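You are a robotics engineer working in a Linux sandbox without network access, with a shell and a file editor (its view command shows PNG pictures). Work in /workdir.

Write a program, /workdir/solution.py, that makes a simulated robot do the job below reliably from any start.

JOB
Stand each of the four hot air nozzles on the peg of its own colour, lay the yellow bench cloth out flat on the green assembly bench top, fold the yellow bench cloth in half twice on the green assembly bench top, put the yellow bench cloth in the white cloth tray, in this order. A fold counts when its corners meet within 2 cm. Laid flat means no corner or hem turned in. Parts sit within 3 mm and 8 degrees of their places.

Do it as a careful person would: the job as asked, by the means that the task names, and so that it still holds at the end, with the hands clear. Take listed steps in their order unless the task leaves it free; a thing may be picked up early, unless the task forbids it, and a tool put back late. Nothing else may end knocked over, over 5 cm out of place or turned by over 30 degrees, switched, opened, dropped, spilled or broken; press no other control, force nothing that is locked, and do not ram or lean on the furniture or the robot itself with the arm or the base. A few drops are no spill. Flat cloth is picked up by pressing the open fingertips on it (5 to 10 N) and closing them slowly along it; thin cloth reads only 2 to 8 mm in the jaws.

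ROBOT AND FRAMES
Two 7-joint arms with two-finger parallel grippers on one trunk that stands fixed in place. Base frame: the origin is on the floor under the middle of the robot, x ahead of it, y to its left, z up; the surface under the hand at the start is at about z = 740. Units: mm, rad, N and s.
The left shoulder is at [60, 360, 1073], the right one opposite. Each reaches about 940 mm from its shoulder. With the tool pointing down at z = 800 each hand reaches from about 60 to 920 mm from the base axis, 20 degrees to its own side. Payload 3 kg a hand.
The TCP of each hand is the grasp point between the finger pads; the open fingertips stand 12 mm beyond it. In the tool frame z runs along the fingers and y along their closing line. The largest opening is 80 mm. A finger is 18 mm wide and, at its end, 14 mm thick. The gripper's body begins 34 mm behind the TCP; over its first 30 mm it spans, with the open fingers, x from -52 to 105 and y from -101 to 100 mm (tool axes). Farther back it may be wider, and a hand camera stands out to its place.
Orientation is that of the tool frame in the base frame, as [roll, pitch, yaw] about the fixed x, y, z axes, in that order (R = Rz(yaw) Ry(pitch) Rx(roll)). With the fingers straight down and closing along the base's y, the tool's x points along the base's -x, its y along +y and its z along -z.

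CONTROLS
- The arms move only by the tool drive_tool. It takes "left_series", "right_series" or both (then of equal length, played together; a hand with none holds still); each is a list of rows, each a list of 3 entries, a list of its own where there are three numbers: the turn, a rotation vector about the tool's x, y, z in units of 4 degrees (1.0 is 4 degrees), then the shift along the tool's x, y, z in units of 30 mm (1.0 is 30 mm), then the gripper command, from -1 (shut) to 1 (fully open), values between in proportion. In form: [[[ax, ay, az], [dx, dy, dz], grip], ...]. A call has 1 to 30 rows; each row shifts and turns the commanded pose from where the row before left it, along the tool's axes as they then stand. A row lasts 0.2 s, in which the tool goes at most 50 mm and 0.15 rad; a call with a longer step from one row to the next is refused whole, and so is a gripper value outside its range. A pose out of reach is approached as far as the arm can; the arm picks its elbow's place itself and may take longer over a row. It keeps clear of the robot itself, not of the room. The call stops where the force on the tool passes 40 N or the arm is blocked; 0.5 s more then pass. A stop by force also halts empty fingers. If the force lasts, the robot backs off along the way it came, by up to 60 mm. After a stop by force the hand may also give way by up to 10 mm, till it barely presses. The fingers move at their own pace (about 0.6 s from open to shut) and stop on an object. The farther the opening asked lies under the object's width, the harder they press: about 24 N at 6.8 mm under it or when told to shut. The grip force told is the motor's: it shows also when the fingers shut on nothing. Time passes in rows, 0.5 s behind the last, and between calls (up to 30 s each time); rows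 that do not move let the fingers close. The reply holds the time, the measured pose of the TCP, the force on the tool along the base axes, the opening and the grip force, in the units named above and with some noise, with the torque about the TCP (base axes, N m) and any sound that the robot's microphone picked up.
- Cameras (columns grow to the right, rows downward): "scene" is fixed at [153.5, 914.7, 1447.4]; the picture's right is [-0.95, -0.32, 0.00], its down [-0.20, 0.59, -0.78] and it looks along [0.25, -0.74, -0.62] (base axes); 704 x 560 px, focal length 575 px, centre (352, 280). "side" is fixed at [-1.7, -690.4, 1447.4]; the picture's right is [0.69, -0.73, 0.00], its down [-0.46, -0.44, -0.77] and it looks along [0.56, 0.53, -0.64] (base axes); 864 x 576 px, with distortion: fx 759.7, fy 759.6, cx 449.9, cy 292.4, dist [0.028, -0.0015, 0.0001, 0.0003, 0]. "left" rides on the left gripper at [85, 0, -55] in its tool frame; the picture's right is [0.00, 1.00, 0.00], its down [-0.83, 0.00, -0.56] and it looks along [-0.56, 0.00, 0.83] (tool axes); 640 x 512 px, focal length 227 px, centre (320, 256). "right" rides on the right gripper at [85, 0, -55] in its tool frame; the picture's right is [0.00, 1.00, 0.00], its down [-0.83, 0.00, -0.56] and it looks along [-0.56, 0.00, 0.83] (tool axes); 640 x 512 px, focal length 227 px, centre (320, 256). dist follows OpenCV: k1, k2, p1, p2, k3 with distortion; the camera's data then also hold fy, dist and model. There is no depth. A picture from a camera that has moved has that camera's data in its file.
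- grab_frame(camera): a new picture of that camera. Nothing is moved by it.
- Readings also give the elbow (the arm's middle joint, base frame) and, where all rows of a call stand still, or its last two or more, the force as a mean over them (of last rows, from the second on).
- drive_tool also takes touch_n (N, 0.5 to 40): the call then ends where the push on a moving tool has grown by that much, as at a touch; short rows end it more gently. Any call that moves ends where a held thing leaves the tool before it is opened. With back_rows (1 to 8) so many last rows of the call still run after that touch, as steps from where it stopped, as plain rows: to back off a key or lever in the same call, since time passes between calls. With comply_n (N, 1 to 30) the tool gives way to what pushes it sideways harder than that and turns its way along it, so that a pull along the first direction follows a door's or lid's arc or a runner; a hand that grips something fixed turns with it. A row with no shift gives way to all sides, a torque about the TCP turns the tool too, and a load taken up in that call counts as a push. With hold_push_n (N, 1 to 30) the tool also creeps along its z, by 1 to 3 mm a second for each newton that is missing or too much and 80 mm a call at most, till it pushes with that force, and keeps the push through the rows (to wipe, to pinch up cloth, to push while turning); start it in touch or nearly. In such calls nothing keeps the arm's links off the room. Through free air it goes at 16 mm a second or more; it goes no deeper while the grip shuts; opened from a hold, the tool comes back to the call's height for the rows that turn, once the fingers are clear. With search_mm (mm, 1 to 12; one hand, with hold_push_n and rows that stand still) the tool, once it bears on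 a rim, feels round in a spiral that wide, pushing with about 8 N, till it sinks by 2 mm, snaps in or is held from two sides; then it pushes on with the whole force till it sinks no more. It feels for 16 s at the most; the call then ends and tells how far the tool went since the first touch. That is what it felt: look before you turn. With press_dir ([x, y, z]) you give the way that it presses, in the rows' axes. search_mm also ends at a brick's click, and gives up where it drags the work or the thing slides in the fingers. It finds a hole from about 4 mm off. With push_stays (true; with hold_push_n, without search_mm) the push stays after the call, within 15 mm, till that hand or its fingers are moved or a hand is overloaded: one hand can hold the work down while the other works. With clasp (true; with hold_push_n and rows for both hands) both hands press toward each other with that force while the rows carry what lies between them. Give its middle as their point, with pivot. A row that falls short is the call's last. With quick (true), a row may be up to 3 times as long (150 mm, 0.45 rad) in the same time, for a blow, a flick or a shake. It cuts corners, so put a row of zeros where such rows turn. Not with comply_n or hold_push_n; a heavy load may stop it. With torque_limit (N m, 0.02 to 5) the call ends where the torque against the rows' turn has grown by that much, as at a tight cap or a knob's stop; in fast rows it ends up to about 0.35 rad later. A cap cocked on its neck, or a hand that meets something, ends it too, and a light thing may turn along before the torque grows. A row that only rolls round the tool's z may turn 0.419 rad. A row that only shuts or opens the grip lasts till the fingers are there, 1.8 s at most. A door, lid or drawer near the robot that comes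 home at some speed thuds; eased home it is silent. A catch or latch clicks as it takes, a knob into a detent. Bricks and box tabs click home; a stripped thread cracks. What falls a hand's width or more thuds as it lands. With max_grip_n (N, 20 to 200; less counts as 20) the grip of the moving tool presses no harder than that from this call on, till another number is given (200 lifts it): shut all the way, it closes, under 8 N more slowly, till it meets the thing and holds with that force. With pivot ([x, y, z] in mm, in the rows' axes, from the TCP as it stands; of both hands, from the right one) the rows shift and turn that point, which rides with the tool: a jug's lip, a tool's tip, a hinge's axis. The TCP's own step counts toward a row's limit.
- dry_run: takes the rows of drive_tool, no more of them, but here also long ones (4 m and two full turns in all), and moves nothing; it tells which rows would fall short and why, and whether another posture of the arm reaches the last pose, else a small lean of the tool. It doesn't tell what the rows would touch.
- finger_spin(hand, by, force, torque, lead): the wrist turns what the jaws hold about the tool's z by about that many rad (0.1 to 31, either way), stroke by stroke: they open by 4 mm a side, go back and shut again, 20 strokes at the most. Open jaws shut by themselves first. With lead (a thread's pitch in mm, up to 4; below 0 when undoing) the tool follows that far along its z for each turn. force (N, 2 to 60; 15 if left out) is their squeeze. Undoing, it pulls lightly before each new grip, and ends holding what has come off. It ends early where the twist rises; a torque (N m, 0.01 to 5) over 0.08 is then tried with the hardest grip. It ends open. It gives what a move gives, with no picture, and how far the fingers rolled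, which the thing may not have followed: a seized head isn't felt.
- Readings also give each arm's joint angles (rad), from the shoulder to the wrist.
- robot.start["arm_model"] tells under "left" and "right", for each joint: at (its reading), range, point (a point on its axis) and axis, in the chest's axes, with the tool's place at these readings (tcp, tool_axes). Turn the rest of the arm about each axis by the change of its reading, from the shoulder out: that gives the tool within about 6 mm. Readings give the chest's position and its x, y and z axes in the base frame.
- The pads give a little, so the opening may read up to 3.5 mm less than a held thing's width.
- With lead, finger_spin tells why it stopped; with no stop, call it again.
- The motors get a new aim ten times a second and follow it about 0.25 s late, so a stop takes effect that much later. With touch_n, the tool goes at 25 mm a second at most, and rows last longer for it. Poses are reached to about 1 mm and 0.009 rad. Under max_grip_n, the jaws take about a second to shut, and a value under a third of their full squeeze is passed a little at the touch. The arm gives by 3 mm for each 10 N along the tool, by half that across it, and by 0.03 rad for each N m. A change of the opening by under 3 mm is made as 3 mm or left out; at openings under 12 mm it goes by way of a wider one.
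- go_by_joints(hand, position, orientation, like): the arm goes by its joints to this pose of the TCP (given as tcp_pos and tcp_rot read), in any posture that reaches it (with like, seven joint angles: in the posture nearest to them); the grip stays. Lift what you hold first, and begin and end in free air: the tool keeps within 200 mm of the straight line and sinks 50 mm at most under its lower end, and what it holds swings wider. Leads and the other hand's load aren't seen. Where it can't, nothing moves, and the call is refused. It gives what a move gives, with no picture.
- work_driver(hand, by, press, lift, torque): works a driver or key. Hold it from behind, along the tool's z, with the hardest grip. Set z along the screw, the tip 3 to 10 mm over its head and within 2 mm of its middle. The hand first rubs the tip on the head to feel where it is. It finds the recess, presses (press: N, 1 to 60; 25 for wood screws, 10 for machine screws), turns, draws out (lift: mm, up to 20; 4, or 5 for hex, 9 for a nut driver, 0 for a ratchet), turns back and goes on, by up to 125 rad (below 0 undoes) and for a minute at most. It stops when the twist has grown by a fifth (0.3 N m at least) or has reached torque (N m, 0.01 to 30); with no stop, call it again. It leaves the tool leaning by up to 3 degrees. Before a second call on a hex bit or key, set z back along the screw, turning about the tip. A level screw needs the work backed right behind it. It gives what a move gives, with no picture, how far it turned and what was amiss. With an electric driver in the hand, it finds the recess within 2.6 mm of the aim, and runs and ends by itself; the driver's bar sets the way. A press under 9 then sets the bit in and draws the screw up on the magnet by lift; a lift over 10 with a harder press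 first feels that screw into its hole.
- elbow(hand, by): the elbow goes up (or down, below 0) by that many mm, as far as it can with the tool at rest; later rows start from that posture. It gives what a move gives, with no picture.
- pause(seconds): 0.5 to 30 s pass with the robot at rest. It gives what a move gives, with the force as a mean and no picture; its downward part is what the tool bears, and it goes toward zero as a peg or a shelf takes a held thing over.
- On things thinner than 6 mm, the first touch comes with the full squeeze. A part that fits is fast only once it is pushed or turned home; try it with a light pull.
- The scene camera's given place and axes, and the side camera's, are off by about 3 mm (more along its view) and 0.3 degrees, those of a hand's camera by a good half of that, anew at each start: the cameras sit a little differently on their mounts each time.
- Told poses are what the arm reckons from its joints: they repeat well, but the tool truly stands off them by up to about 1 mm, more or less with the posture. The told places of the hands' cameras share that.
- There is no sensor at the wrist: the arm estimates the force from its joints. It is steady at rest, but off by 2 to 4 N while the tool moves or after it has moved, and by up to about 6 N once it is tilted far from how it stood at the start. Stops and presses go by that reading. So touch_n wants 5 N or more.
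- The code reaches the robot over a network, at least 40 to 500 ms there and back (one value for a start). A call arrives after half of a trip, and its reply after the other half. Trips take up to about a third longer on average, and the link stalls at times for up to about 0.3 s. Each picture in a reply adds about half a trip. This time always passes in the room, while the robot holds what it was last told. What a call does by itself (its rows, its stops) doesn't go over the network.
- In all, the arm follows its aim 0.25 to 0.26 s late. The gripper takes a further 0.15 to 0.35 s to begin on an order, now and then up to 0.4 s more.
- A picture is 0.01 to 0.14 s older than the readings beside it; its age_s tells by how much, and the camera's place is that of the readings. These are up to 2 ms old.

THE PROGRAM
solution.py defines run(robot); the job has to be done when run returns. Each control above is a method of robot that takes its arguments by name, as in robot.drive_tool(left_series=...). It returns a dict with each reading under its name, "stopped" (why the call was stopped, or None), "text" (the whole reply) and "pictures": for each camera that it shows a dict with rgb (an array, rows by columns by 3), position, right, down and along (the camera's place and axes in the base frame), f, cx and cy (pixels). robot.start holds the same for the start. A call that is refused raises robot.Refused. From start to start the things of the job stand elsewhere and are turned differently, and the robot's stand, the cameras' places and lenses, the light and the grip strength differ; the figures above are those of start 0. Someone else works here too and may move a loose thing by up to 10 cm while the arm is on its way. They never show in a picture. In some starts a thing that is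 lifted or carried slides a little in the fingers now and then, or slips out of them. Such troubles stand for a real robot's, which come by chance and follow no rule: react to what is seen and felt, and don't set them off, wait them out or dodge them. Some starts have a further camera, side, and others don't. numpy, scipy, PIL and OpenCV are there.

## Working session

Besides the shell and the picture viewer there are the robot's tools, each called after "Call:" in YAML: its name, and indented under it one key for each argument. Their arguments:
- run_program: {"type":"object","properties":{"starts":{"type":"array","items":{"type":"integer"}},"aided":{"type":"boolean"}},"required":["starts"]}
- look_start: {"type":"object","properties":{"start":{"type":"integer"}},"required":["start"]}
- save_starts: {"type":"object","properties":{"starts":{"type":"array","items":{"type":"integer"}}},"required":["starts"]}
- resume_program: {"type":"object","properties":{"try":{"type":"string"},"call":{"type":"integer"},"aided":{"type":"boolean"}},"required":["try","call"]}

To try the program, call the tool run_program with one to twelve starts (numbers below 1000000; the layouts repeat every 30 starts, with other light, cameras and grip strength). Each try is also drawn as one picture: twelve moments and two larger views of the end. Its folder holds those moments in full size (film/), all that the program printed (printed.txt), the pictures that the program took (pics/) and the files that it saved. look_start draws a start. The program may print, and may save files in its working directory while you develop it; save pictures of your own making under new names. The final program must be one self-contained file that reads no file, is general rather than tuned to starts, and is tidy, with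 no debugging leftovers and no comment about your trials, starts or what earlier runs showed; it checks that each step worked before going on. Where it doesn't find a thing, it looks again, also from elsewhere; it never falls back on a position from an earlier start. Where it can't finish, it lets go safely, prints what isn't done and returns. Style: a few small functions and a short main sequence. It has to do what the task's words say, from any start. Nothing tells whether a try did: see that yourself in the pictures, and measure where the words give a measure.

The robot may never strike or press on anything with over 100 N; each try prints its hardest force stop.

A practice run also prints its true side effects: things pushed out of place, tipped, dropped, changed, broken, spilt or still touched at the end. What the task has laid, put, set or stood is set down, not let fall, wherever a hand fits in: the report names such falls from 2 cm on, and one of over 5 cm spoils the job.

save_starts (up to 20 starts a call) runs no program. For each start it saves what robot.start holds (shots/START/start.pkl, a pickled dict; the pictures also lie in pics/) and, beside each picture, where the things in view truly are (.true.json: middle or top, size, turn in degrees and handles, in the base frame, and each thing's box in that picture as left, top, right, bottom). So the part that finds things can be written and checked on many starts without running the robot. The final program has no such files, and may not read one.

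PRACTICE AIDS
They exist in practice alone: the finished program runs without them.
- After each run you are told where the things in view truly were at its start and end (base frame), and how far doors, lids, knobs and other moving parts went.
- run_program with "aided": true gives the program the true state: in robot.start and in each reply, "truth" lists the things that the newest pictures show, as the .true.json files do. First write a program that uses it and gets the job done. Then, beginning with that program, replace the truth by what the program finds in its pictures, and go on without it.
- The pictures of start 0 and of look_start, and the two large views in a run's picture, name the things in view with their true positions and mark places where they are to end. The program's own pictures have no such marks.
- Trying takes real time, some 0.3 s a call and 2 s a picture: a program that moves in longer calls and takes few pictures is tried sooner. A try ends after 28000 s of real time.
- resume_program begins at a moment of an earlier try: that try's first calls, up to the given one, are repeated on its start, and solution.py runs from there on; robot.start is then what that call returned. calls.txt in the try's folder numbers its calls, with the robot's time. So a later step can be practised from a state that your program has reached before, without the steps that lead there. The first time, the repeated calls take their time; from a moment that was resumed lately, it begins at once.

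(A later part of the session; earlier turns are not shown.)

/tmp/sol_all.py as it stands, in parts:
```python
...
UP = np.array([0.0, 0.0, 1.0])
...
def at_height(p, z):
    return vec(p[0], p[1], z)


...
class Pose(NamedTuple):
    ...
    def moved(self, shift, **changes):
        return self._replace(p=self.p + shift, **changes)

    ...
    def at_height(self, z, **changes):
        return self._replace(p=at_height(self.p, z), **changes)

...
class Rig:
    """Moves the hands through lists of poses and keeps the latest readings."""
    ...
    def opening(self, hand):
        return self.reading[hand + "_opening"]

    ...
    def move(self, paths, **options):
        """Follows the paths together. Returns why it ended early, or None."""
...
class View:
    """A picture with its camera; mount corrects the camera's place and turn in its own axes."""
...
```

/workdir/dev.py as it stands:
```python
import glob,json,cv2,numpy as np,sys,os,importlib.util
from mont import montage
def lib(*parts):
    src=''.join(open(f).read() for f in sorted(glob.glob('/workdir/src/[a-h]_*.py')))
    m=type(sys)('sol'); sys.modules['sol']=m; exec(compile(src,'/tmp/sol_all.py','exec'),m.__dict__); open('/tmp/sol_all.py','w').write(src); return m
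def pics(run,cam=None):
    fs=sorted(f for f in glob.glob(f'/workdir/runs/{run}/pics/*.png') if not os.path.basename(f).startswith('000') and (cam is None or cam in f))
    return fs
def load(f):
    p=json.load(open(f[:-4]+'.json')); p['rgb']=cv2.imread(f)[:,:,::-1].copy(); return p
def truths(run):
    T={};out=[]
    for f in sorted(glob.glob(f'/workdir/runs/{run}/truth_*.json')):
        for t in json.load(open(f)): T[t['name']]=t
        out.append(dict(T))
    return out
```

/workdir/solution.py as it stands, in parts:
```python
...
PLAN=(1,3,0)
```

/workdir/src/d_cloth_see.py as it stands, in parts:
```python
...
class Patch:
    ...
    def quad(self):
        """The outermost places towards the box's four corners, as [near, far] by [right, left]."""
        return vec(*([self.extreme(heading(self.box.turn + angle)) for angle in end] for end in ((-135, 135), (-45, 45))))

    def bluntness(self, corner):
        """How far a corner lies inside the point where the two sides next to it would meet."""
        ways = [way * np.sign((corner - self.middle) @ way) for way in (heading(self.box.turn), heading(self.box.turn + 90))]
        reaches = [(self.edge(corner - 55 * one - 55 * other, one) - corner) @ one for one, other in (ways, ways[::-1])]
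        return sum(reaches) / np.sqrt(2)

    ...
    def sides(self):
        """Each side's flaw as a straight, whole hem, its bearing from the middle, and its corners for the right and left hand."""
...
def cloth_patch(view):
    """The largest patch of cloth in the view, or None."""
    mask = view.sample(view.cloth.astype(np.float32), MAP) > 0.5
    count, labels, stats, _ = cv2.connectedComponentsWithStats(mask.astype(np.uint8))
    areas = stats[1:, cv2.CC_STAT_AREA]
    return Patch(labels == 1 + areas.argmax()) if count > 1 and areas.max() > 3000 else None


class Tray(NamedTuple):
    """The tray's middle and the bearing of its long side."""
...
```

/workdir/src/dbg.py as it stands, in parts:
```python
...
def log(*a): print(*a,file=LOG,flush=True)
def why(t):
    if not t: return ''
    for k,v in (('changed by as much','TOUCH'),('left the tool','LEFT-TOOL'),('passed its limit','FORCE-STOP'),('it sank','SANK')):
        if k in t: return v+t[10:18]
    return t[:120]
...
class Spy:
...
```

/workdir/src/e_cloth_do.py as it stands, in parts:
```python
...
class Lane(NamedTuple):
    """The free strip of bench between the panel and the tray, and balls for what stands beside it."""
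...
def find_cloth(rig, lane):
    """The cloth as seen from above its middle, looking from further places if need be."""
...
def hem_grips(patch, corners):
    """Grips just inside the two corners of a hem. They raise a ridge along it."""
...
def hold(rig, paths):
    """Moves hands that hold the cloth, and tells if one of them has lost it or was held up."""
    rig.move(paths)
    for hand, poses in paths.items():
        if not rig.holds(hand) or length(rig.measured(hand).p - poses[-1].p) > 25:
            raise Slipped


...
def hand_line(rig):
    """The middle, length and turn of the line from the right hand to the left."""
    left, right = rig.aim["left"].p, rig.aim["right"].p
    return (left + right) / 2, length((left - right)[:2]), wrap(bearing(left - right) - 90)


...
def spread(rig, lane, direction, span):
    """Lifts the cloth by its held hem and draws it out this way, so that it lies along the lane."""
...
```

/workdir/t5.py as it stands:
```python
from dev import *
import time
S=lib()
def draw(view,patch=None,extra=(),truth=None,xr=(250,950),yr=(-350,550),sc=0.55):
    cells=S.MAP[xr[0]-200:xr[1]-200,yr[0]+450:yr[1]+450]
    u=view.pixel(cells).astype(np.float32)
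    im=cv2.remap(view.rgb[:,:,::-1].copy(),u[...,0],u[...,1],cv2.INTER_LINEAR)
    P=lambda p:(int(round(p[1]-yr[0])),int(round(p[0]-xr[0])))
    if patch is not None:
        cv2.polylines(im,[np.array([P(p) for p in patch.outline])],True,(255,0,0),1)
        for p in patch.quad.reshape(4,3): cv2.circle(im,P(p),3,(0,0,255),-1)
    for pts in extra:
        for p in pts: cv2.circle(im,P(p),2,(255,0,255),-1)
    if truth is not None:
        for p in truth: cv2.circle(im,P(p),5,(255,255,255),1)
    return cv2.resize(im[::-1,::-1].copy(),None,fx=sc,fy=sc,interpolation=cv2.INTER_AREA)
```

```bash
cd /workdir && cat src/d_cloth_see.py src/f_main.py; cat mk6.sh src/x7.py src/x14.py src/x19.py src/dbg.py
```

```text
# ---------------------------------------------------------------- finding the cloth and the tray

CLOTH_LONG, CLOTH_SHORT = 420.0, 300.0
TRAY_LONG, TRAY_SHORT, TRAY_RIM_Z, TRAY_FLOOR_Z = 285.0, 215.0, 770.0, 744.0
MAP_ORIGIN = vec(200, -450, BENCH_Z + 2)
MAP = MAP_ORIGIN + np.moveaxis(np.indices((850, 1100, 1))[..., 0], 0, -1)


class Box(NamedTuple):
    long: float
    short: float
    turn: float


class Patch:
    """The cloth as it shows on the bench: its cells and its outline, both a millimetre apart."""

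    def __init__(self, mask):
        columns, rows = cv2.findContours(mask.astype(np.uint8), cv2.RETR_EXTERNAL, cv2.CHAIN_APPROX_NONE)[0][0][:, 0].T
        outline = ndimage.gaussian_filter1d(MAP[rows, columns], 1.5, axis=0, mode="wrap")
        run = np.cumsum(np.linalg.norm(outline - np.roll(outline, 1, 0), axis=1))
        self.outline = outline[np.searchsorted(run, np.arange(run[-1]))]
        self.cells = MAP[mask]
        self.middle = self.cells.mean(0)

    @cached_property
    def box(self):
        """The smallest rectangle round the cloth, with the bearing of its long side."""
        _, (first, second), turn = cv2.minAreaRect(self.outline[:, :2].astype(np.float32))
        return Box(max(first, second), min(first, second), wrap(turn + 90 * (second > first), 0, 180))

    def extreme(self, direction):
        reach = self.outline @ direction
        return self.outline[reach > reach.max() - 1].mean(0)

    @cached_property
    def quad(self):
        """The outermost places towards the box's four corners, as [near, far] by [right, left]."""
        return vec(*([self.extreme(heading(self.box.turn + angle)) for angle in end] for end in ((-135, 135), (-45, 45))))

    def bluntness(self, corner):
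        """How far a corner lies inside the point where the two sides next to it would meet."""
        ways = [way * np.sign((corner - self.middle) @ way) for way in (heading(self.box.turn), heading(self.box.turn + 90))]
        reaches = [(self.edge(corner - 55 * one - 55 * other, one) - corner) @ one for one, other in (ways, ways[::-1])]
        return sum(reaches) / np.sqrt(2)

    def edge(self, start, direction):
        """Where a line from inside leaves the cloth."""
        offsets = self.outline - start
        aside = np.abs(np.cross(offsets, direction)[:, 2])
        return start + (offsets[aside < 12] @ direction)[offsets[aside < 12] @ direction > 0].mean() * direction

    def sides(self):
        """Each side's flaw as a straight, whole hem, its bearing from the middle, and its corners for the right and left hand."""
        (near_right, near_left), (far_right, far_left) = self.quad
        for direction, right, left in ((0, far_right, far_left), (180, near_right, near_left),
                                       (90, near_left, far_left), (-90, far_right, near_right)):
            gaps = np.linalg.norm(np.linspace(right, left, 20)[:, None] - self.outline, axis=-1).min(1)
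            whole = CLOTH_LONG if direction % 180 else CLOTH_SHORT
            yield gaps.max() + abs(length(left - right) - (whole - 5)), direction, right, left

    def is_nearly_flat(self):
        return len(self.cells) > 0.9 * CLOTH_LONG * CLOTH_SHORT and self.box.short < CLOTH_SHORT + 20

    def is_folded(self, folds):
        """Whether the outline is that of the cloth lying flat after so many folds, with nothing turned in or astray."""
        long, short = (CLOTH_LONG, CLOTH_SHORT, CLOTH_LONG / 2, CLOTH_SHORT / 2)[folds:folds + 2]
        lengths = np.linalg.norm(self.quad[1] - self.quad[0], axis=-1)
        widths = np.linalg.norm(self.quad[:, 1] - self.quad[:, 0], axis=-1)
        full = lengths.min() > long - 15 and widths.min() > short - 15 and len(self.cells) > 0.965 * long * short
        return full and self.box.long < long + 18 and self.box.short < short + (15, 13, 18)[folds]


def cloth_patch(view):
    """The largest patch of cloth in the view, or None."""
    mask = view.sample(view.cloth.astype(np.float32), MAP) > 0.5
    count, labels, stats, _ = cv2.connectedComponentsWithStats(mask.astype(np.uint8))
    areas = stats[1:, cv2.CC_STAT_AREA]
    return Patch(labels == 1 + areas.argmax()) if count > 1 and areas.max() > 3000 else None


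class Tray(NamedTuple):
    """The tray's middle and the bearing of its long side."""
    x: float
    y: float
    turn: float

    def point(self, x, y, z):
        return vec(self.x, self.y, z) + x * heading(self.turn) + y * heading(self.turn + 90)

    def holds(self, patch):
        offsets = (patch.outline - self.point(0, 0, 0)) @ vec(heading(self.turn), heading(self.turn + 90)).T
        return (np.abs(offsets) < (TRAY_LONG / 2 + 4, TRAY_SHORT / 2 + 4)).all()

    def rim(self, margin=0.0):
        """Places all round the rim, so far outside it."""
        corners = vec([1, 1], [1, -1], [-1, -1], [-1, 1], [1, 1]) * (TRAY_LONG / 2 + margin, TRAY_SHORT / 2 + margin)
        local = np.concatenate([np.linspace(a, b, 24, endpoint=False) for a, b in zip(corners, corners[1:])])
        return vec(self.x, self.y, TRAY_RIM_Z) + local @ vec(heading(self.turn), heading(self.turn + 90))


def fit_tray(view):
    """The tray, if the view shows a white rim of its size with darker or coloured things outside."""
    red, green, blue = np.moveaxis(view.logs, -1, 0)
    level = np.median(red[view.bench]) if view.bench.any() else np.inf
    white = np.clip(np.minimum.reduce([red - level - 0.35, red - green + 0.13, blue - green + 0.35]) / 0.1, -1, 1)

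    def score(guesses, margins=(4, 12)):
        rims = vec(*([Tray(*guess).rim(sign * margin) for sign in (-1, 1) for margin in margins] for guess in guesses))
        inside, outside = np.split(view.sample(white, rims), 2, axis=1)
        return (inside - outside).mean((1, 2)) / 2

    _, _, stats, middles = cv2.connectedComponentsWithStats((white > 0).astype(np.uint8))
    places = view.on_level(middles[1:][stats[1:, cv2.CC_STAT_AREA] > 3000], TRAY_RIM_Z)
    guesses = [(x + dx, y + dy, turn) for x, y, _ in places for dx, dy in product((-30, 0, 30), repeat=2) for turn in range(-90, 90, 15)]
    if not guesses:
        return None
    rough, _ = climb(lambda g: score(g, (8, 20, 35)), vec(*guesses), vec(20, 20, 8), -np.inf, np.inf)
    best, match = climb(score, rough[None], vec(8, 8, 3), -np.inf, np.inf)
    return Tray(best[0], best[1], wrap(best[2], 0, 180)) if match > 0.55 else None


# ---------------------------------------------------------------- the job

def withdraw(rig):
    """Sets down anything still held, and takes the open hands up and aside."""
    for hand in HANDS:
        pose = rig.aim[hand] = rig.measured(hand)
        if rig.holds(hand):
            rig.go(hand, eased(Pose(at_height(pose.p, TOUCH_Z + 8), pose.yaw, jaw=0, step=10), hand), touch_n=7)
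            release(rig, [hand])
        rig.go(hand, eased(Pose(at_height(rig.aim[hand].p, 980), pose.yaw), hand))


def run(robot):
    rig = Rig(robot)
    undone = ["standing the nozzles on their pegs", "folding the cloth and putting it in the tray"]
    try:
        rig.go("left", Pose(vec(520, 300, 1060), 0, -25))
        site = rack_nozzles(rig, find_site(rig))
        undone.pop(0)
        put_cloth_away(rig, site)
        undone = ["the last check of the nozzles"]
        rack_nozzles(rig, site)
        print("The job is done.")
    except (Trouble, robot.Refused) as trouble:
        print(f"Not done: {'; '.join(undone)} ({trouble}).")
    withdraw(rig)
#!/bin/sh
# mk6.sh "x7 x14 x15" "extra"
cd /workdir; cat src/[a-h]_*.py src/dbg.py > solution.py; for x in $1; do cat src/$x.py >> solution.py; done; printf "%b\n" "$2" >> solution.py; python3 -m py_compile solution.py; date
import sys
def announce(*names):
    for n in names:
        def wrapf(f,n=n):
            def g(*a,**k):
                log(f"STEP {n} t={SPY.last['t']} #{SPY.n}",*[short(x) for x in a if isinstance(x,(str,int,float))]); return f(*a,**k)
            return g
        globals()[n]=wrapf(globals()[n])
def meet():
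    t=SPY.truth.get('yellow bench cloth')
    if not t or 'own_corners' not in t: return ''
    c=np.array(t['own_corners']); d=np.linalg.norm(c[:,None]-c,axis=-1)[np.triu_indices(4,1)]
    return 'meet '+str(np.sort(d).round().astype(int).tolist())
_fc,_pd=find_cloth,put_down
def find_cloth(rig,lane):
    SPY.cloth_on=True; SPY.noz_on=False
    p=_fc(rig,lane)
    log('   SEE box',short(np.array(p.box)),'mid',short(p.middle[:2]),'area',len(p.cells),'blunt','/'.join(str(round(p.bluntness(c))) for c in p.quad.reshape(4,3)),'flaw','/'.join(str(round(s[0])) for s in p.sides()),'L',short(np.linalg.norm(p.quad[1]-p.quad[0],axis=-1)),'W',short(np.linalg.norm(p.quad[:,1]-p.quad[:,0],axis=-1)),[i for i in range(3) if p.is_folded(i)],meet(),SPY.truth.get('yellow bench cloth',{}).get('lies_open'))
    if SPY.last['t']>CAP: raise Trouble('cap')
    return p
def put_down(*a):
    if sys.exc_info()[0]: log('SLIPPED',where())
    return _pd(*a)
trace('find_rack','find_nozzle','look_closely','best_grasp','lower_until_touch','put_aside')
announce('rack_nozzles','put_cloth_away','take_diagonal','take_short_hem','spread','lay_out','iron','fold_once','fold_again','stow','withdraw')
_fl=find_lane
def find_lane(rig,site):
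    l=_fl(rig,site); log('   NOTE lane',short(l[:3])); return l
_tt=take_tip
def take_tip(rig,*a):
    h=_tt(rig,*a); log('   NOTE',h[0]+str(round(hand_line(rig)[1]) if rig.holds(OTHER[h]) else '')); return h
CAP=9999; NOZ=True
_rn=rack_nozzles
def rack_nozzles(rig,site): return _rn(rig,site) if NOZ else site
def calibrate(rig,rack,_c=calibrate): NOZ and _c(rig,rack)
final_run=run
def run(robot):
    spy=Spy(robot); spy.noz_on=True
    try: final_run(spy)
    except Exception: log(traceback.format_exc()); print(traceback.format_exc()[-400:])
def corners(tag,turn,m):
    c=np.array(SPY.truth['yellow bench cloth']['own_corners'])
    s=f"{tag}{((c-at_height(m,740))@vec(heading(turn),heading(turn+90),UP).T).round().astype(int).tolist()}"
    log('   NOTE',s.replace(', ',','))
def fold(rig, grips, hang, end, direction,_f=fold):
    l,r=grips['left'][0].p,grips['right'][0].p; corners('at',bearing(l-r)-90,(l+r)/2)
    _f(rig,grips,hang,end,direction); log('   NOTE',f"o{rig.opening('left')},{rig.opening('right')}")
def stow(rig,lane,grips,_f=stow):
    corners('at',30,grips['left'][0].p); _f(rig,lane,grips)
def pinch(rig, grips):
    rig.move({hand: [grip.at_height(850), grip.at_height(772), grip.at_height(758,step=8)] for hand, (grip, _) in grips.items()})
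    s=rig.move({hand: [rig.aim[hand]]*4+[rig.aim[hand].moved(share * slide, jaw=0) for share in (0.5, 1, 1)] for hand, (_, slide) in grips.items()},hold_push_n=7)
    print('o',rig.opening('left'),rig.opening('right'),why(s),rig.reading['left_force'],rig.reading['right_force'])
    hold(rig, {hand: [rig.aim[hand].moved(25 * UP, step=13)] for hand in grips})
def show(rig,lane):
    patch=find_cloth(rig,lane); print(np.round(patch.box),len(patch.cells),[round(patch.bluntness(c)) for c in patch.quad.reshape(4,3)],str(np.round(SPY.truth['yellow bench cloth']['own_corners']).astype(int).tolist()).replace(', ',','))
    return patch
def run(robot):
    spy=Spy(robot); spy.cloth_on=True; rig=Rig(spy); lane=Lane(374.,29,Tray(658.8,393,17.7),np.array([[0,0,-999,1.]]))
    try:
        patch=cloth_patch(View(robot.start['pictures']['left']))
        for k in PLAN:
            _,d,r,l=list(patch.sides())[k]; pinch(rig,hem_grips(patch,{'left':l,'right':r})); spread(rig,lane,d,hand_line(rig)[1]+3); patch=show(rig,lane)
    except Exception: log(traceback.format_exc()); print(traceback.format_exc()[-400:])


# ---- development only
import time, pickle, json, traceback
T0=time.time(); LOG=open('log.txt','w'); SPY=None
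def log(*a): print(*a,file=LOG,flush=True)
def why(t):
    if not t: return ''
    for k,v in (('changed by as much','TOUCH'),('left the tool','LEFT-TOOL'),('passed its limit','FORCE-STOP'),('it sank','SANK')):
        if k in t: return v+t[10:18]
    return t[:120]
def short(x):
    if isinstance(x,np.ndarray): return str(np.round(x,2 if abs(x).max()<1.01 else 1).tolist()) if x.size<=24 else f'arr{x.shape}'
    if isinstance(x,(float,np.floating)): return f'{x:.1f}'
    if isinstance(x,dict): return '{'+', '.join(f'{k}:{short(v)}' for k,v in x.items())+'}'
    if isinstance(x,(list,tuple)): return (type(x).__name__ if hasattr(x,'_fields') else '')+'('+', '.join(map(short,x))+')'
    if isinstance(x,(str,int,bool,np.bool_,np.integer,type(None))): return str(x)
    return type(x).__name__
def trace(*names):
    for n in names:
        def wrapf(f,n=n):
            def g(*a,**k):
                r=f(*a,**k); log(f'   > {n}',*[short(x) for x in a if isinstance(x,str)],'=',short(r)[:600]); return r
            return g
        globals()[n]=wrapf(globals()[n])
def where(): return ' < '.join(f'{f.name}:{f.lineno}' for f in traceback.extract_tb(__import__('sys').exc_info()[2])[::-1] if f.name not in('g','run'))
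class Spy:
    cloth_on=False; noz_on=False
    def __init__(s,robot):
        global SPY; SPY=s
        s.r=robot; s.Refused=robot.Refused; s.start=robot.start; s.truth={}; s.n=0
        if 'left_tcp_pos' not in s.start: s.start=robot.pause(seconds=0.5)
        s.last=s.start; s.note(robot.start)
    def note(s,rep):
        for t in rep.get('truth') or []: s.truth[t['name']]=t
    def __getattr__(s,name):
        f=getattr(s.r,name)
        def call(**kw):
            rep=f(**kw); s.n+=1; s.note(rep)
            if name=='grab_frame':
                tr=rep.get('truth') or []
                log(f"[{time.time()-T0:4.0f}] #{s.n} pic {kw['camera']}",*[f"cloth {np.array(t['own_corners']).astype(int).tolist()} {t['lies_open']}" for t in tr if 'own_corners' in t and s.cloth_on],*[f"{t['name'][:3]} {np.array(t['centre']).astype(int).tolist()} t{t['tilt']}" for t in tr if t['name'].endswith('nozzle') and s.noz_on])
                if tr: json.dump(tr,open(f'truth_{s.n:03d}.json','w'))
            elif name=='dry_run':
                if 'every row is in reach' not in rep: log(f"#{s.n} dry:",rep['text'][:200].replace('\n',' '))
            else:
                s.last=rep
                hands=[h for h in HANDS if h+'_series' in kw or kw.get('hand')==h] or HANDS
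                ex={k:v for k,v in rep.items() if k not in('stopped','text','t','truth','pictures','stops so far') and not k.startswith(('stopped in','left_','right_','chest','left joints','right joints'))}
                log(f"[{time.time()-T0:4.0f}] #{s.n} t={rep['t']} {name[:5]} {why(rep.get('stopped'))}",*[f"|{h[0]} {rep[h+'_tcp_pos']} F{rep[h+'_force']} o{rep[h+'_opening']} q{np.round(rep[h+'_joint angles'],1).tolist()}" for h in hands],ex or '')
            return rep
        return call
```

```bash
cd /workdir && ls; ls runs 2>/dev/null | tail -20; cat cs.py cv.py cc.py; python3 cs.py '051*' | cut -c1-220
```

```text
__pycache__
allp.py
an1.py
cc.py
cs.py
csum.sh
cv.py
cz.py
dev.py
ed.py
fing.py
lay.py
mk.sh
mk4.sh
mk5.sh
mk6.sh
mock.py
mock2.py
mont.py
nsum.sh
pics
runs
shots
solution.py
src
start0
summ.py
t1.py
t2.py
t3.py
t4.py
t5.py
view
vis.py
041_start10
042_start10
043_start10
044_start10
045_start16
045_start19
045_start3
045_start7
046_start7
047_start10
048_start10
049_start7
050_start7
051_start10
051_start20
051_start22
051_start4
052_start12
053_start12
054_start12
# compact cloth summary: python3 cs.py 'RUNGLOB' [from_call]
import sys,glob,re
lo=int(sys.argv[2]) if len(sys.argv)>2 else 0; hi=int(sys.argv[3]) if len(sys.argv)>3 else 9999
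for d in sorted(glob.glob('/workdir/runs/'+sys.argv[1])):
    print('==',d.split('/')[-1]); line='';n=0;last=''
    def flush():
        global line
        if line and lo<=n<=hi: print(line)
        line=''
    for l in open(d+'/log.txt'):
        l=l.rstrip(); m=re.match(r'\[ *(\d+)\] #(\d+)',l)
        if m: n=int(m[2]); last=l[:24]
        if l.startswith('   SEE'):
            flush(); l=re.sub(r'(?<!\b0)\.\d(?!\d*$)','',l).replace(', ',','); l=l.replace('   SEE box ','').replace('corners ','c').replace('area ','A')
            if not re.search(r'A(1[012]\d{4}|6\d{4}|3[0-6]\d{3}) ',l): l=re.sub(r' flaw.*(?= \S+$)','',l)
            line=f'#{n} {l}'
        elif l.startswith('STEP'):
            w=l.split(); 
            if w[1]!='lay_out': line+=' '+w[1].replace('take_','')+(':'+w[4][:2] if len(w)>4 else '')
        elif l.startswith('SLIPPED'): line+=f' SLIP#{n}['+'<'.join(x for x in re.findall(r'(\w+):\d+',l) if x not in('lay_out','put_cloth_away'))+']'
        elif l.startswith('   NOTE') or l.startswith('Traceback'): line+=' '+l.strip().replace(', ',',').replace('NOTE ','')
        elif 'take_tip' in l and l.startswith('   >'): line+=' '+l.split('(')[1][0]+('+' if 'True' in l else '-')
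        elif 'FORCE-STOP' in l: line+=f' F#{n}'
        elif 'LEFT-TOOL' in l: line+=f' lost#{n}'
        elif 'out of reach' in l:
            t='J'+re.search(r'joint ([\d, ]+) at',l)[1].replace(' ','') if 'joint' in l else 'arm' if 'other arm' in l else 'far'
            t=' '+re.search(r"'(\w)\w+ hand out",l)[1]+t
            if not line.endswith(t): line+=t
    flush(); print('  ',last)
# python3 cv.py SCALE COLS run[:firstcall:lastcall] ... : ortho montage of the cloth pictures
from dev import *
from t5 import draw,S
def cloth_truth(run):
    out=[]
    for l in open(f'/workdir/runs/{run}/log.txt'):
        if ' pic ' in l:
            n=int(l.split('#')[1].split()[0])
            out.append((n,eval(l.split('cloth ')[1].split(']]')[0]+']]') if 'cloth' in l else None,l.split()[-1]))
    return out
def tiles(run,sel,sc=0.4,**k):
    ims=[];lab=[]
    for f,(n,T,op) in zip(pics(run),cloth_truth(run)):
        if not sel(n): continue
        v=S.View(load(f)); p=S.cloth_patch(v)
        ims.append(draw(v,p,truth=T,sc=sc,**k));lab.append(f'{run[:3]}/{run[9:]} #{n} {os.path.basename(f)[4]} {op}')
    return ims,lab
if __name__=='__main__':
    I=[];L=[]
    sc=float(sys.argv[1]);cols=int(sys.argv[2]); yr=eval(os.environ.get('Y','-300,400')); xr=eval(os.environ.get('X','300,920'))
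    for a in sys.argv[3:]:
        r,*x=a.split(':')
        sel=(lambda n:True) if not x else (lambda n:n in map(int,x[0].split(','))) if len(x)==1 else (lambda n:int(x[0])<=n<=int(x[1]))
        i,l=tiles(r,sel,sc=sc,xr=xr,yr=yr); I+=i;L+=l
    montage(I,'view/a.png',cols,labels=L); print(len(I))
# python3 cc.py run:call:corner ... : zoomed crops round true corners
from cv import *
I=[];L=[]
for a in sys.argv[1:]:
    run,n,cs=a.split(':')
    for f,(m,T,op) in zip(pics(run),cloth_truth(run)):
        if m!=int(n): continue
        v=S.View(load(f)); T=np.array(T,float); mid=T.mean(0)
        for c in cs.split(','):
            d=S.vec(1 if c[0]=='f' else -1,1 if c[1]=='l' else -1,0); k=np.argmax((T-mid)@d); p=T[k]
            g=np.stack(np.meshgrid(np.arange(50,-50,-.4),np.arange(50,-50,-.4),indexing='ij'),-1); P=np.concatenate([g+p[:2]-10*d[:2],np.full(g.shape[:2]+(1,),742.)],-1)
            px=v.pixel(P).astype(np.float32); im=cv2.remap(v.rgb[...,::-1].copy(),px[...,0],px[...,1],cv2.INTER_CUBIC)
            q=(50-10*d[:2]*-1*-1)/.4; cv2.circle(im,(int((50-10*d[1])/.4),int((50-10*d[0])/.4)),3,(255,255,255),1)
            I.append(im); L.append(f'{run[9:]}#{n} {c} c{k} z{p[2]:.0f}')
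montage(I,'view/a.png',6,labels=L)
== 051_start10
 put_cloth_away lane (350,-75.4,Tray(468.9,276.3,-14.0))
#10 [211,174,-54] mid [445,-2] A23254 0.18 diagonal l r370 short_hem spread:0
#42 [418,263,-4] mid [584,-99] A87200 0.7 spread:-9
#52 [415,303,0.0] mid [542,-79] A112185 flaw 81/15/83/22 L [398,375] W [296,241] [] meet [241,281,379,398,431,502] 0.89 F#54 F#56 F#57 SLIP#58[hold<pinch]
#67 [418,301,-1] mid [543,-80] A110542 flaw 82/33/82/16 L [411,378] W [266,241] [] meet [241,264,381,399,428,498] 0.88 spread:-9
#77 [413,307,1] mid [537,-87] A110557 flaw 67/17/100/26 L [394,357] W [299,245] [] meet [234,284,370,395,415,502] 0.89 F#80 spread:18
#89 [423,299,-4] mid [554,-80] A121043 flaw 11/26/9/29 L [388,412] W [283,290] [] meet [285,293,376,416,471,508] 0.97 diagonal r l381 short_hem spread:0
#122 [422,286,-2] mid [569,-92] A103753 flaw 41/46/71/53 L [374,364] W [265,269] [] meet [248,284,340,371,381,499] 0.84 spread:0 F#129 SLIP#129[hold<carry_line<spread]
#139 [240,172,2] mid [502,-87] A27878 0.22 diagonal F#145 r lost#157 SLIP#157[hold<pinch<take_tip<take_tip<take_diagonal]
#167 [163,163,-70] mid [540,-39] A23488 0.19 withdraw
   [ 949] #169 t=387.0 driv
== 051_start20
 put_cloth_away lane (371.0,20.2,Tray(555.6,372.0,16.2))
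#8 [173,161,-75] mid [526,97] A21335 0.17 diagonal r SLIP#18[take_diagonal]
#26 [160,154,-73] mid [515,40] A17935 0.13 diagonal l r345 l373 short_hem spread:0
#71 [419,272,4] mid [597,37] A102900 flaw 42/72/9/50 L [382,413] W [230,263] [] meet [252,267,315,413,436,453] 0.81 spread:90
#82 [424,300,0.1] mid [582,28] A123259 flaw 17/23/22/18 L [405,402] W [283,285] [] meet [279,285,404,404,492,494] 0.97 spread:0
#94 [418,297,-0.7] mid [578,23] A113220 flaw 26/14/9/61 L [376,410] W [290,282] [] meet [289,290,369,411,476,494] 0.9 spread:90
#105 [413,305,-0.2] mid [568,22] A116317 flaw 64/7/14/39 L [401,405] W [292,262] [] meet [261,291,404,407,478,502] 0.92 F#108 spread:18
#117 [423,300,-0.0] mid [580,21] A125227 flaw 11/3/3/9 L [410,415] W [294,291] [0] meet [293,295,411,415,501,513] 1.0 diagonal l r409 short_hem spread:0
#149 [418,301,1] mid [585,19] A120358 flaw 19/27/39/24 L [395,387] W [288,282] [] meet [280,280,373,397,462,490] 0.96 withdraw
   [ 937] #151 t=351.5 driv
== 051_start22
 put_cloth_away lane (350,-62.5,Tray(525.6,291.4,-7.3))
#8 [172,157,-66] mid [523,-15] A20598 0.16 diagonal r l294 r406 short_hem spread:0
#56 [428,271,2] mid [565,-66] A104374 flaw 68/40/14/19 L [421,409] W [260,234] [] meet [227,258,354,400,415,477] 0.83 spread:90
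#67 [417,301,-1] mid [554,-54] A119344 flaw 41/38/21/42 L [401,401] W [266,265] [] meet [247,269,376,398,450,480] 0.95 spread:90
#78 [417,302,-1] mid [555,-58] A117910 flaw 37/30/54/36 L [404,376] W [274,268] [] meet [260,269,386,387,431,502] 0.95 F#81 spread:18 F#87
#91 [422,298,2] mid [559,-49] A122172 flaw 28/8/16/24 L [408,402] W [291,277] [] meet [276,290,398,401,469,509] 0.99 F#93 F#94 F#95 spread:18
#105 [424,298,2] mid [558,-54] A121424 flaw 36/23/28/27 L [415,390] W [288,264] [] meet [268,290,386,394,449,508] 0.98 diagonal r l369 short_hem spread:0
#138 [394,269,-5] mid [583,-78] A84564 0.69 withdraw
   [ 922] #140 t=358.2 driv
== 051_start4
 put_cloth_away lane (373.0,34.5,Tray(584.0,384.5,8.0))
#8 [219,136,-76] mid [582,55] A20148 0.16 diagonal F#11 l SLIP#23[hold<pinch<take_tip<take_tip<take_diagonal]
#31 [190,163,-0.0] mid [565,-10] A24060 0.18 diagonal l r276 l369 short_hem spread:0 F#72
#76 [418,279,3] mid [600,34] A99116 0.79 spread:90
#87 [415,302,0.3] mid [585,37] A121075 flaw 32/6/12/35 L [403,407] W [293,269] [] meet [259,295,387,409,467,501] 0.96 F#90 spread:18
#99 [420,299,0.0] mid [581,36] A122880 flaw 14/12/7/14 L [409,411] W [286,286] [0] meet [289,289,411,414,502,505] 0.99 fold_once at[[203,147,2],[204,-142,1],[-207,-149,1],[-211,140,2]] o1.7,2.7
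#110 [303,211,29] mid [552,33] A62507 flaw 98/97/126/131 L [289,291] W [203,204] [1] meet [6,7,287,288,293,294] 0.5 fold_again at[[147,-107,5],[-141,-97,2],[-146,-93,1],[148,-103,1]] o3.4,5.4 rfar
#121 [215,162,-64] mid [637,32] A32545 flaw 150/167/222/221 L [199,198] W [137,153] [2] meet [8,11,11,11,17,19] 0.26 at[[-136,-182,1],[-129,-174,6],[-147,-169,4],[-140,-177,6]] stow
#136 [210,165,2] mid [579,370] A29533 0.23 withdraw
   [ 918] #138 t=343.5 driv
```

```bash
cd /workdir && Y=-300,300 X=300,860 python3 cv.py 0.55 5 051_start10:42,52,67,77,89,122 051_start20:71,82,94,105,117,149 051_start22:56,67,78,91,105,138 051_start4:76,87
```

```text
20
```

View /workdir/view/a.png

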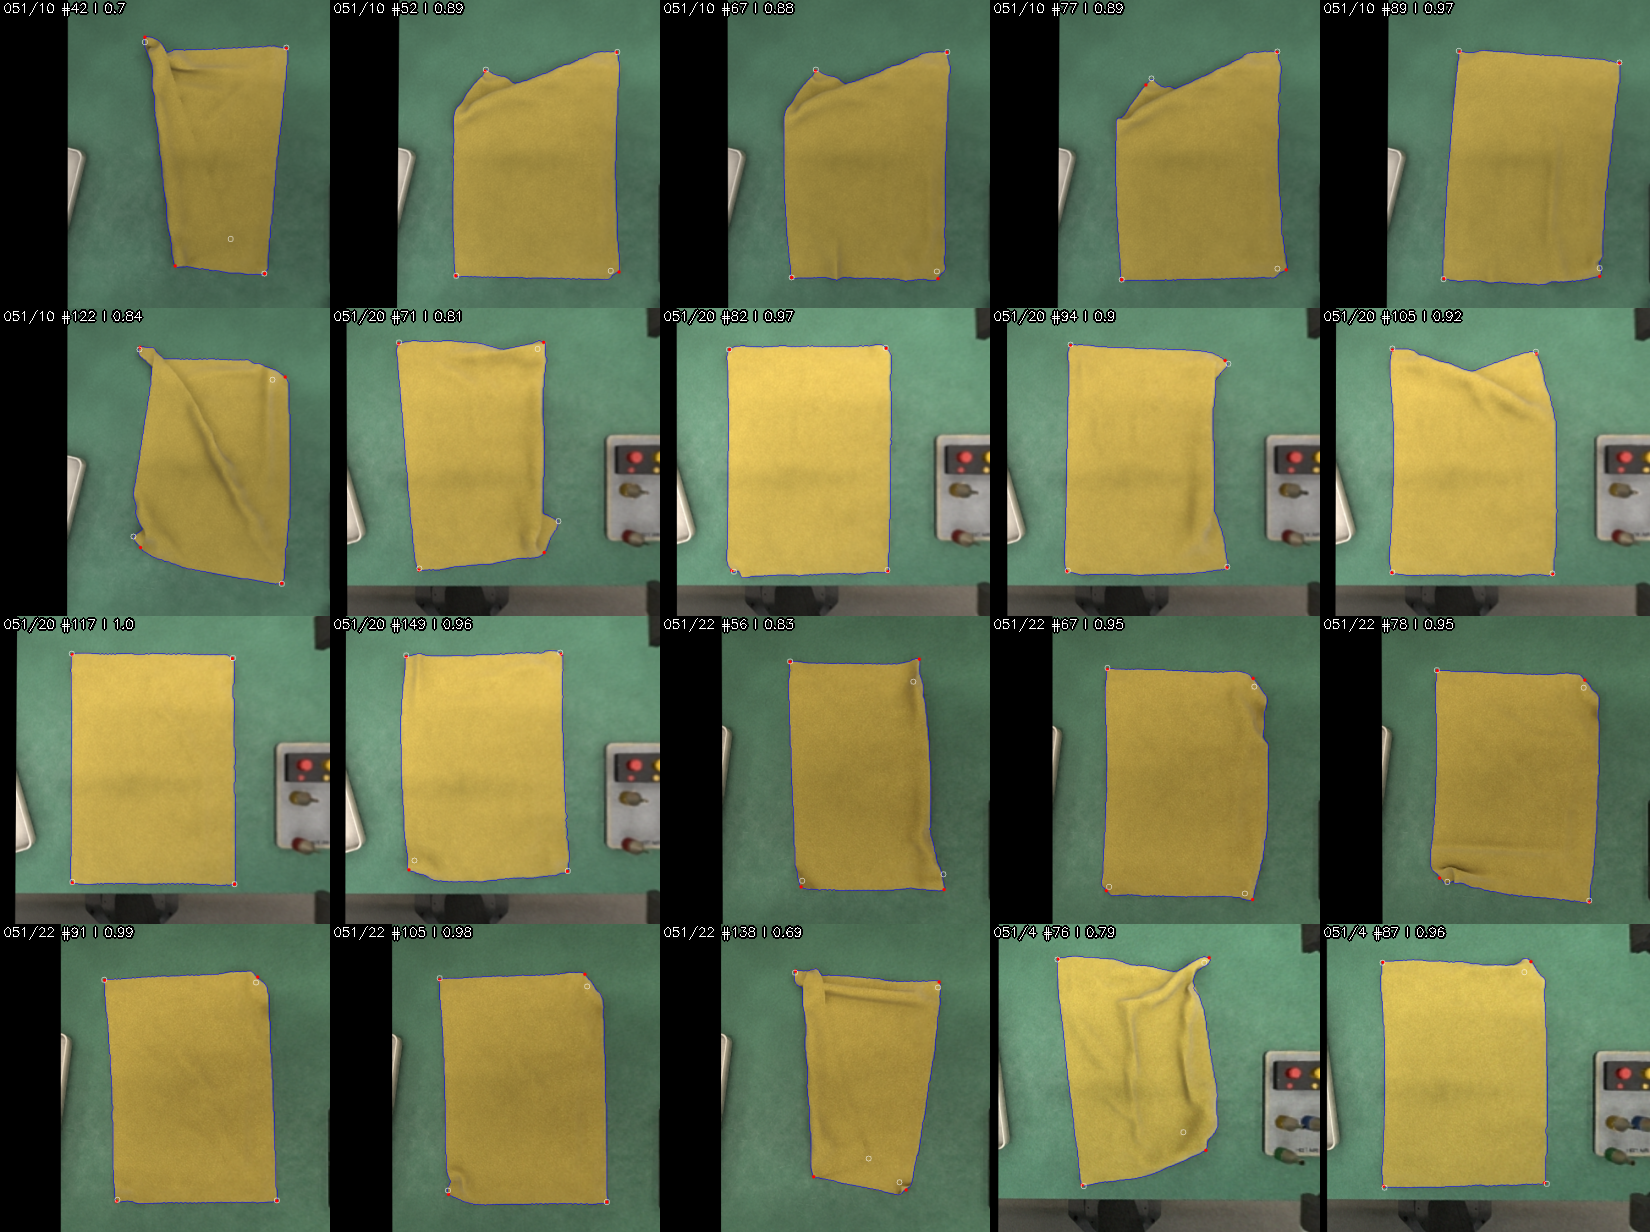

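```bash
cd /workdir && nproc && grep -h "#49 \|#48 " runs/036_start12/log.txt | cut -c1-150; grep -h "#45 \|#44 " runs/045_start7/log.txt | cut -c1-150; grep -h "#42 \|#41 \|#52 \|#51 " runs/051_start10/log.txt | cut -c1-150;  grep -h "#56 \|#55 " runs/051_start22/log.txt | cut -c1-150; grep -h "#71 \|#70 " runs/051_start20/log.txt | cut -c1-150; grep -h "#76 \|#75 " runs/051_start4/log.txt | cut -c1-150; cat runs/054_start12/printed.txt | head; cat ed.py
```

```text
2
[ 405] #48 t=124.1 drive  |l [583.4, 30.4, 1100.0] F[-0.3, -1.3, 0.1] o79.9 q[0.2, 0.3, 0.4, 1.7, -0.2, 1.3, -0.9] 
[ 406] #49 pic left cloth [[844, 170, 742], [839, -127, 741], [423, -111, 746], [453, 160, 741]] 1.0
[ 340] #44 t=121.4 drive  |l [582.7, 33.3, 1099.8] F[-1.0, 1.9, 1.1] o80.0 q[0.2, 0.3, 0.4, 1.7, -0.2, 1.3, -0.9] 
[ 341] #45 pic left cloth [[796, 180, 741], [783, -104, 754], [384, -107, 746], [386, 188, 747]] 0.98
[ 225] #41 t=86.2 drive  |l [559.1, -75.2, 1099.0] F[0.2, 0.5, 1.0] o79.6 q[0.9, 0.4, -0.2, 1.4, -0.0, 1.4, -0.9] 
[ 226] #42 pic left cloth [[425, -120, 742], [362, -181, 743], [773, -221, 741], [783, 36, 763]] 0.7
[ 312] #51 t=111.4 drive  |l [559.1, -75.8, 1099.0] F[-0.5, 1.4, 1.3] o80.1 q[0.9, 0.4, -0.2, 1.4, -0.0, 1.4, -0.9] 
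[ 313] #52 pic left cloth [[358, 70, 745], [367, -211, 741], [765, -223, 741], [733, 16, 741]] 0.89
[ 411] #55 t=137.1 drive  |l [559.4, -62.6, 1100.4] F[-0.4, -2.0, 0.3] o80.0 q[0.9, 0.4, -0.2, 1.5, -0.0, 1.4, -0.9] 
[ 413] #56 pic left cloth [[777, 63, 746], [740, -161, 751], [390, -216, 745], [378, 41, 766]] 0.83
[ 526] #70 t=160.1 drive  |l [581.4, 20.0, 1100.2] F[1.1, 0.3, 1.8] o79.9 q[0.3, 0.3, 0.4, 1.6, -0.2, 1.3, -0.9] 
[ 527] #71 pic left cloth [[797, 174, 741], [785, -78, 741], [472, -116, 743], [386, 137, 747]] 0.81
[ 564] #75 t=182.2 drive  |l [582.8, 34.2, 1099.5] F[1.8, -1.2, -0.9] o79.9 q[0.5, 0.2, 0.1, 1.7, -0.1, 1.3, -0.9] 
[ 565] #76 pic left cloth [[795, 177, 741], [789, -90, 742], [481, -52, 741], [383, 129, 747]] 0.79
o 7.9 2.6  [-0.6, -0.8, 5.3] [-0.1, 0.9, 3.8]
(rig)[1]+3); patch=show(rig,lane)
                                    ~~~~~^^^^^^^^^^^^^^^^^^^^^^^^^^^^^^^^^^^^^^^^^^^
  File "solution.py", line 1268, in pinch
    hold(rig, {hand: [rig.aim[hand].moved(25 * UP, step=13)] for hand in grips})
    ~~~~^^^^^^^^^^^^^^^^^^^^^^^^^^^^^^^^^^^^^^^^^^^^^^^^^^^^^^^^^^^^^^^^^^^^^^^^
  File "solution.py", line 887, in hold
    raise Slipped
<run_path>.Slipped

def sub(s,a,b):
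    assert s.count(a)==1,(s.count(a),a); return s.replace(a,b)
def cut(s,a,b,new=''):
    i=s.index(a); j=s.index(b,i); return s[:i]+new+s[j:]
```

```bash
cd /workdir && cat > src/x21.py <<'EOF'
LANES={12:(374.,29,Tray(658.8,393,17.7)),7:(372.,32.5,Tray(597.9,387.9,-11.6)),10:(350.,-75.2,Tray(469,276.1,-13.8)),20:(371.,20.2,Tray(555.6,372,16.2)),22:(350.,-62.5,Tray(525.6,291.4,-7.3)),4:(373.,34.5,Tray(584,384.5,8))}
def show(rig,lane):
    patch=find_cloth(rig,lane); print(np.round(patch.box),len(patch.cells),[round(patch.bluntness(c)) for c in patch.quad.reshape(4,3)],str(np.round(SPY.truth['yellow bench cloth']['own_corners']).astype(int).tolist()).replace(', ',','))
    return patch
def run(robot):
    spy=Spy(robot); spy.cloth_on=True; rig=Rig(spy); lane=Lane(*LANES[START],np.array([[0,0,-999,1.]]))
    try: experiment(rig,lane,cloth_patch(View(robot.start['pictures']['left'])))
    except Exception: log(traceback.format_exc()); print(traceback.format_exc()[-300:])
def experiment(rig,lane,patch):
    for k in PLAN:
        _,d,r,l=list(patch.sides())[k]; pinch(rig,hem_grips(patch,{'left':l,'right':r})); spread(rig,lane,d,hand_line(rig)[1]+3); patch=show(rig,lane)
EOF
cat > src/x22.py <<'EOF'
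def pinch(rig, grips):
    rig.move({hand: [grip.at_height(850), grip.at_height(772), grip.at_height(758,step=8)] for hand, (grip, _) in grips.items()})
    s=rig.move({hand: [rig.aim[hand]]*4+[rig.aim[hand].moved(share * slide, jaw=0) for share in (0.5, 1, 1)] for hand, (_, slide) in grips.items()},hold_push_n=7)
    print('o',rig.opening('left'),rig.opening('right'),why(s),rig.reading['left_force'][2],rig.reading['right_force'][2])
    if max(map(rig.opening, grips)) > 6:
        rig.move({hand: [rig.aim[hand].moved(3 * UP)] * 5 for hand in grips})
    hold(rig, {hand: [rig.aim[hand].moved(25 * UP, step=13)] for hand in grips})
EOF
./mk6.sh "x7 x21 x22" "START=12; PLAN=(0,3,1,2)"
```

```text
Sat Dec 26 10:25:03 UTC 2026
```

Call:
resume_program:
  try: "036_start12"
  call: 49
  aided: true

```text
start 12: the program ran to its end; ended at 246 s after 39 calls; force stops 0; side effects: none; picture: runs/055_start12/film.png
truly, at the start (base frame, mm): fine nozzle middle [522.0, -399.0, 769.0], turned -161.0 degrees; small nozzle middle [513.0, -159.0, 751.0], turned 156.0 degrees; medium nozzle middle [460.0, -378.0, 769.0], turned -34.0 degrees; wide nozzle middle [453.0, -236.0, 769.0], turned 112.0 degrees; yellow bench cloth middle [602.0, 69.0, 760.0], its own corners [[662.0, 72.0, 741.0], [674.0, -6.0, 759.0], [538.0, 7.0, 742.0], [629.0, 208.0, 742.0]], 21% lying open; green assembly bench top top [700.0, 60.0, 740.0], turned -90.0 degrees; white cloth tray top [658.0, 394.0, 744.0], turned 108.0 degrees; nozzle rack middle [585.0, -300.0, 760.0], turned -90.0 degrees; nozzle panel middle [535.0, -300.0, 744.0], turned -90.0 degrees; cloth tray middle [658.0, 394.0, 755.0], turned -72.0 degrees
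truly, at the end (base frame, mm): fine nozzle middle [522.0, -399.0, 769.0], turned -161.0 degrees; small nozzle middle [500.0, -157.0, 751.0], turned 164.0 degrees; medium nozzle middle [460.0, -378.0, 769.0], turned -34.0 degrees; wide nozzle middle [453.0, -236.0, 769.0], turned 112.0 degrees; yellow bench cloth middle [580.0, 23.0, 743.0], its own corners [[782.0, 173.0, 741.0], [786.0, -117.0, 741.0], [378.0, -114.0, 753.0], [390.0, 161.0, 741.0]], 95% lying open; green assembly bench top top [700.0, 60.0, 740.0], turned -90.0 degrees; white cloth tray top [658.0, 394.0, 744.0], turned 108.0 degrees; nozzle panel middle [535.0, -300.0, 744.0], turned -90.0 degrees; nozzle rack middle [585.0, -300.0, 760.0], turned -90.0 degrees
o 2.6 2.6  6.9 5.1
[400. 303.  -1.] 115633 [0, 8, -3, 0] [[733,175,741],[735,-120,741],[373,-116,746],[375,177,741]]
o 2.6 8.6  8.9 9.1
[420. 297.   1.] 116695 [0, 8, 26, 3] [[798,192,744],[756,-62,742],[396,-60,741],[384,177,741]]
o 2.6 1.7  6.6 6.1
[418. 301.   4.] 118285 [22, 10, 10, 4] [[796,193,743],[812,-93,741],[437,-79,741],[403,150,741]]
o 2.6 2.6  7.4 7.2
[419. 303.   0.] 118420 [6, 11, 9, -4] [[782,173,741],[786,-117,741],[378,-114,753],[390,161,741]]
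```

```bash
cd /workdir; Y=-300,300 X=300,880 python3 cv.py 0.7 4 055_start12
```

```text
4
```

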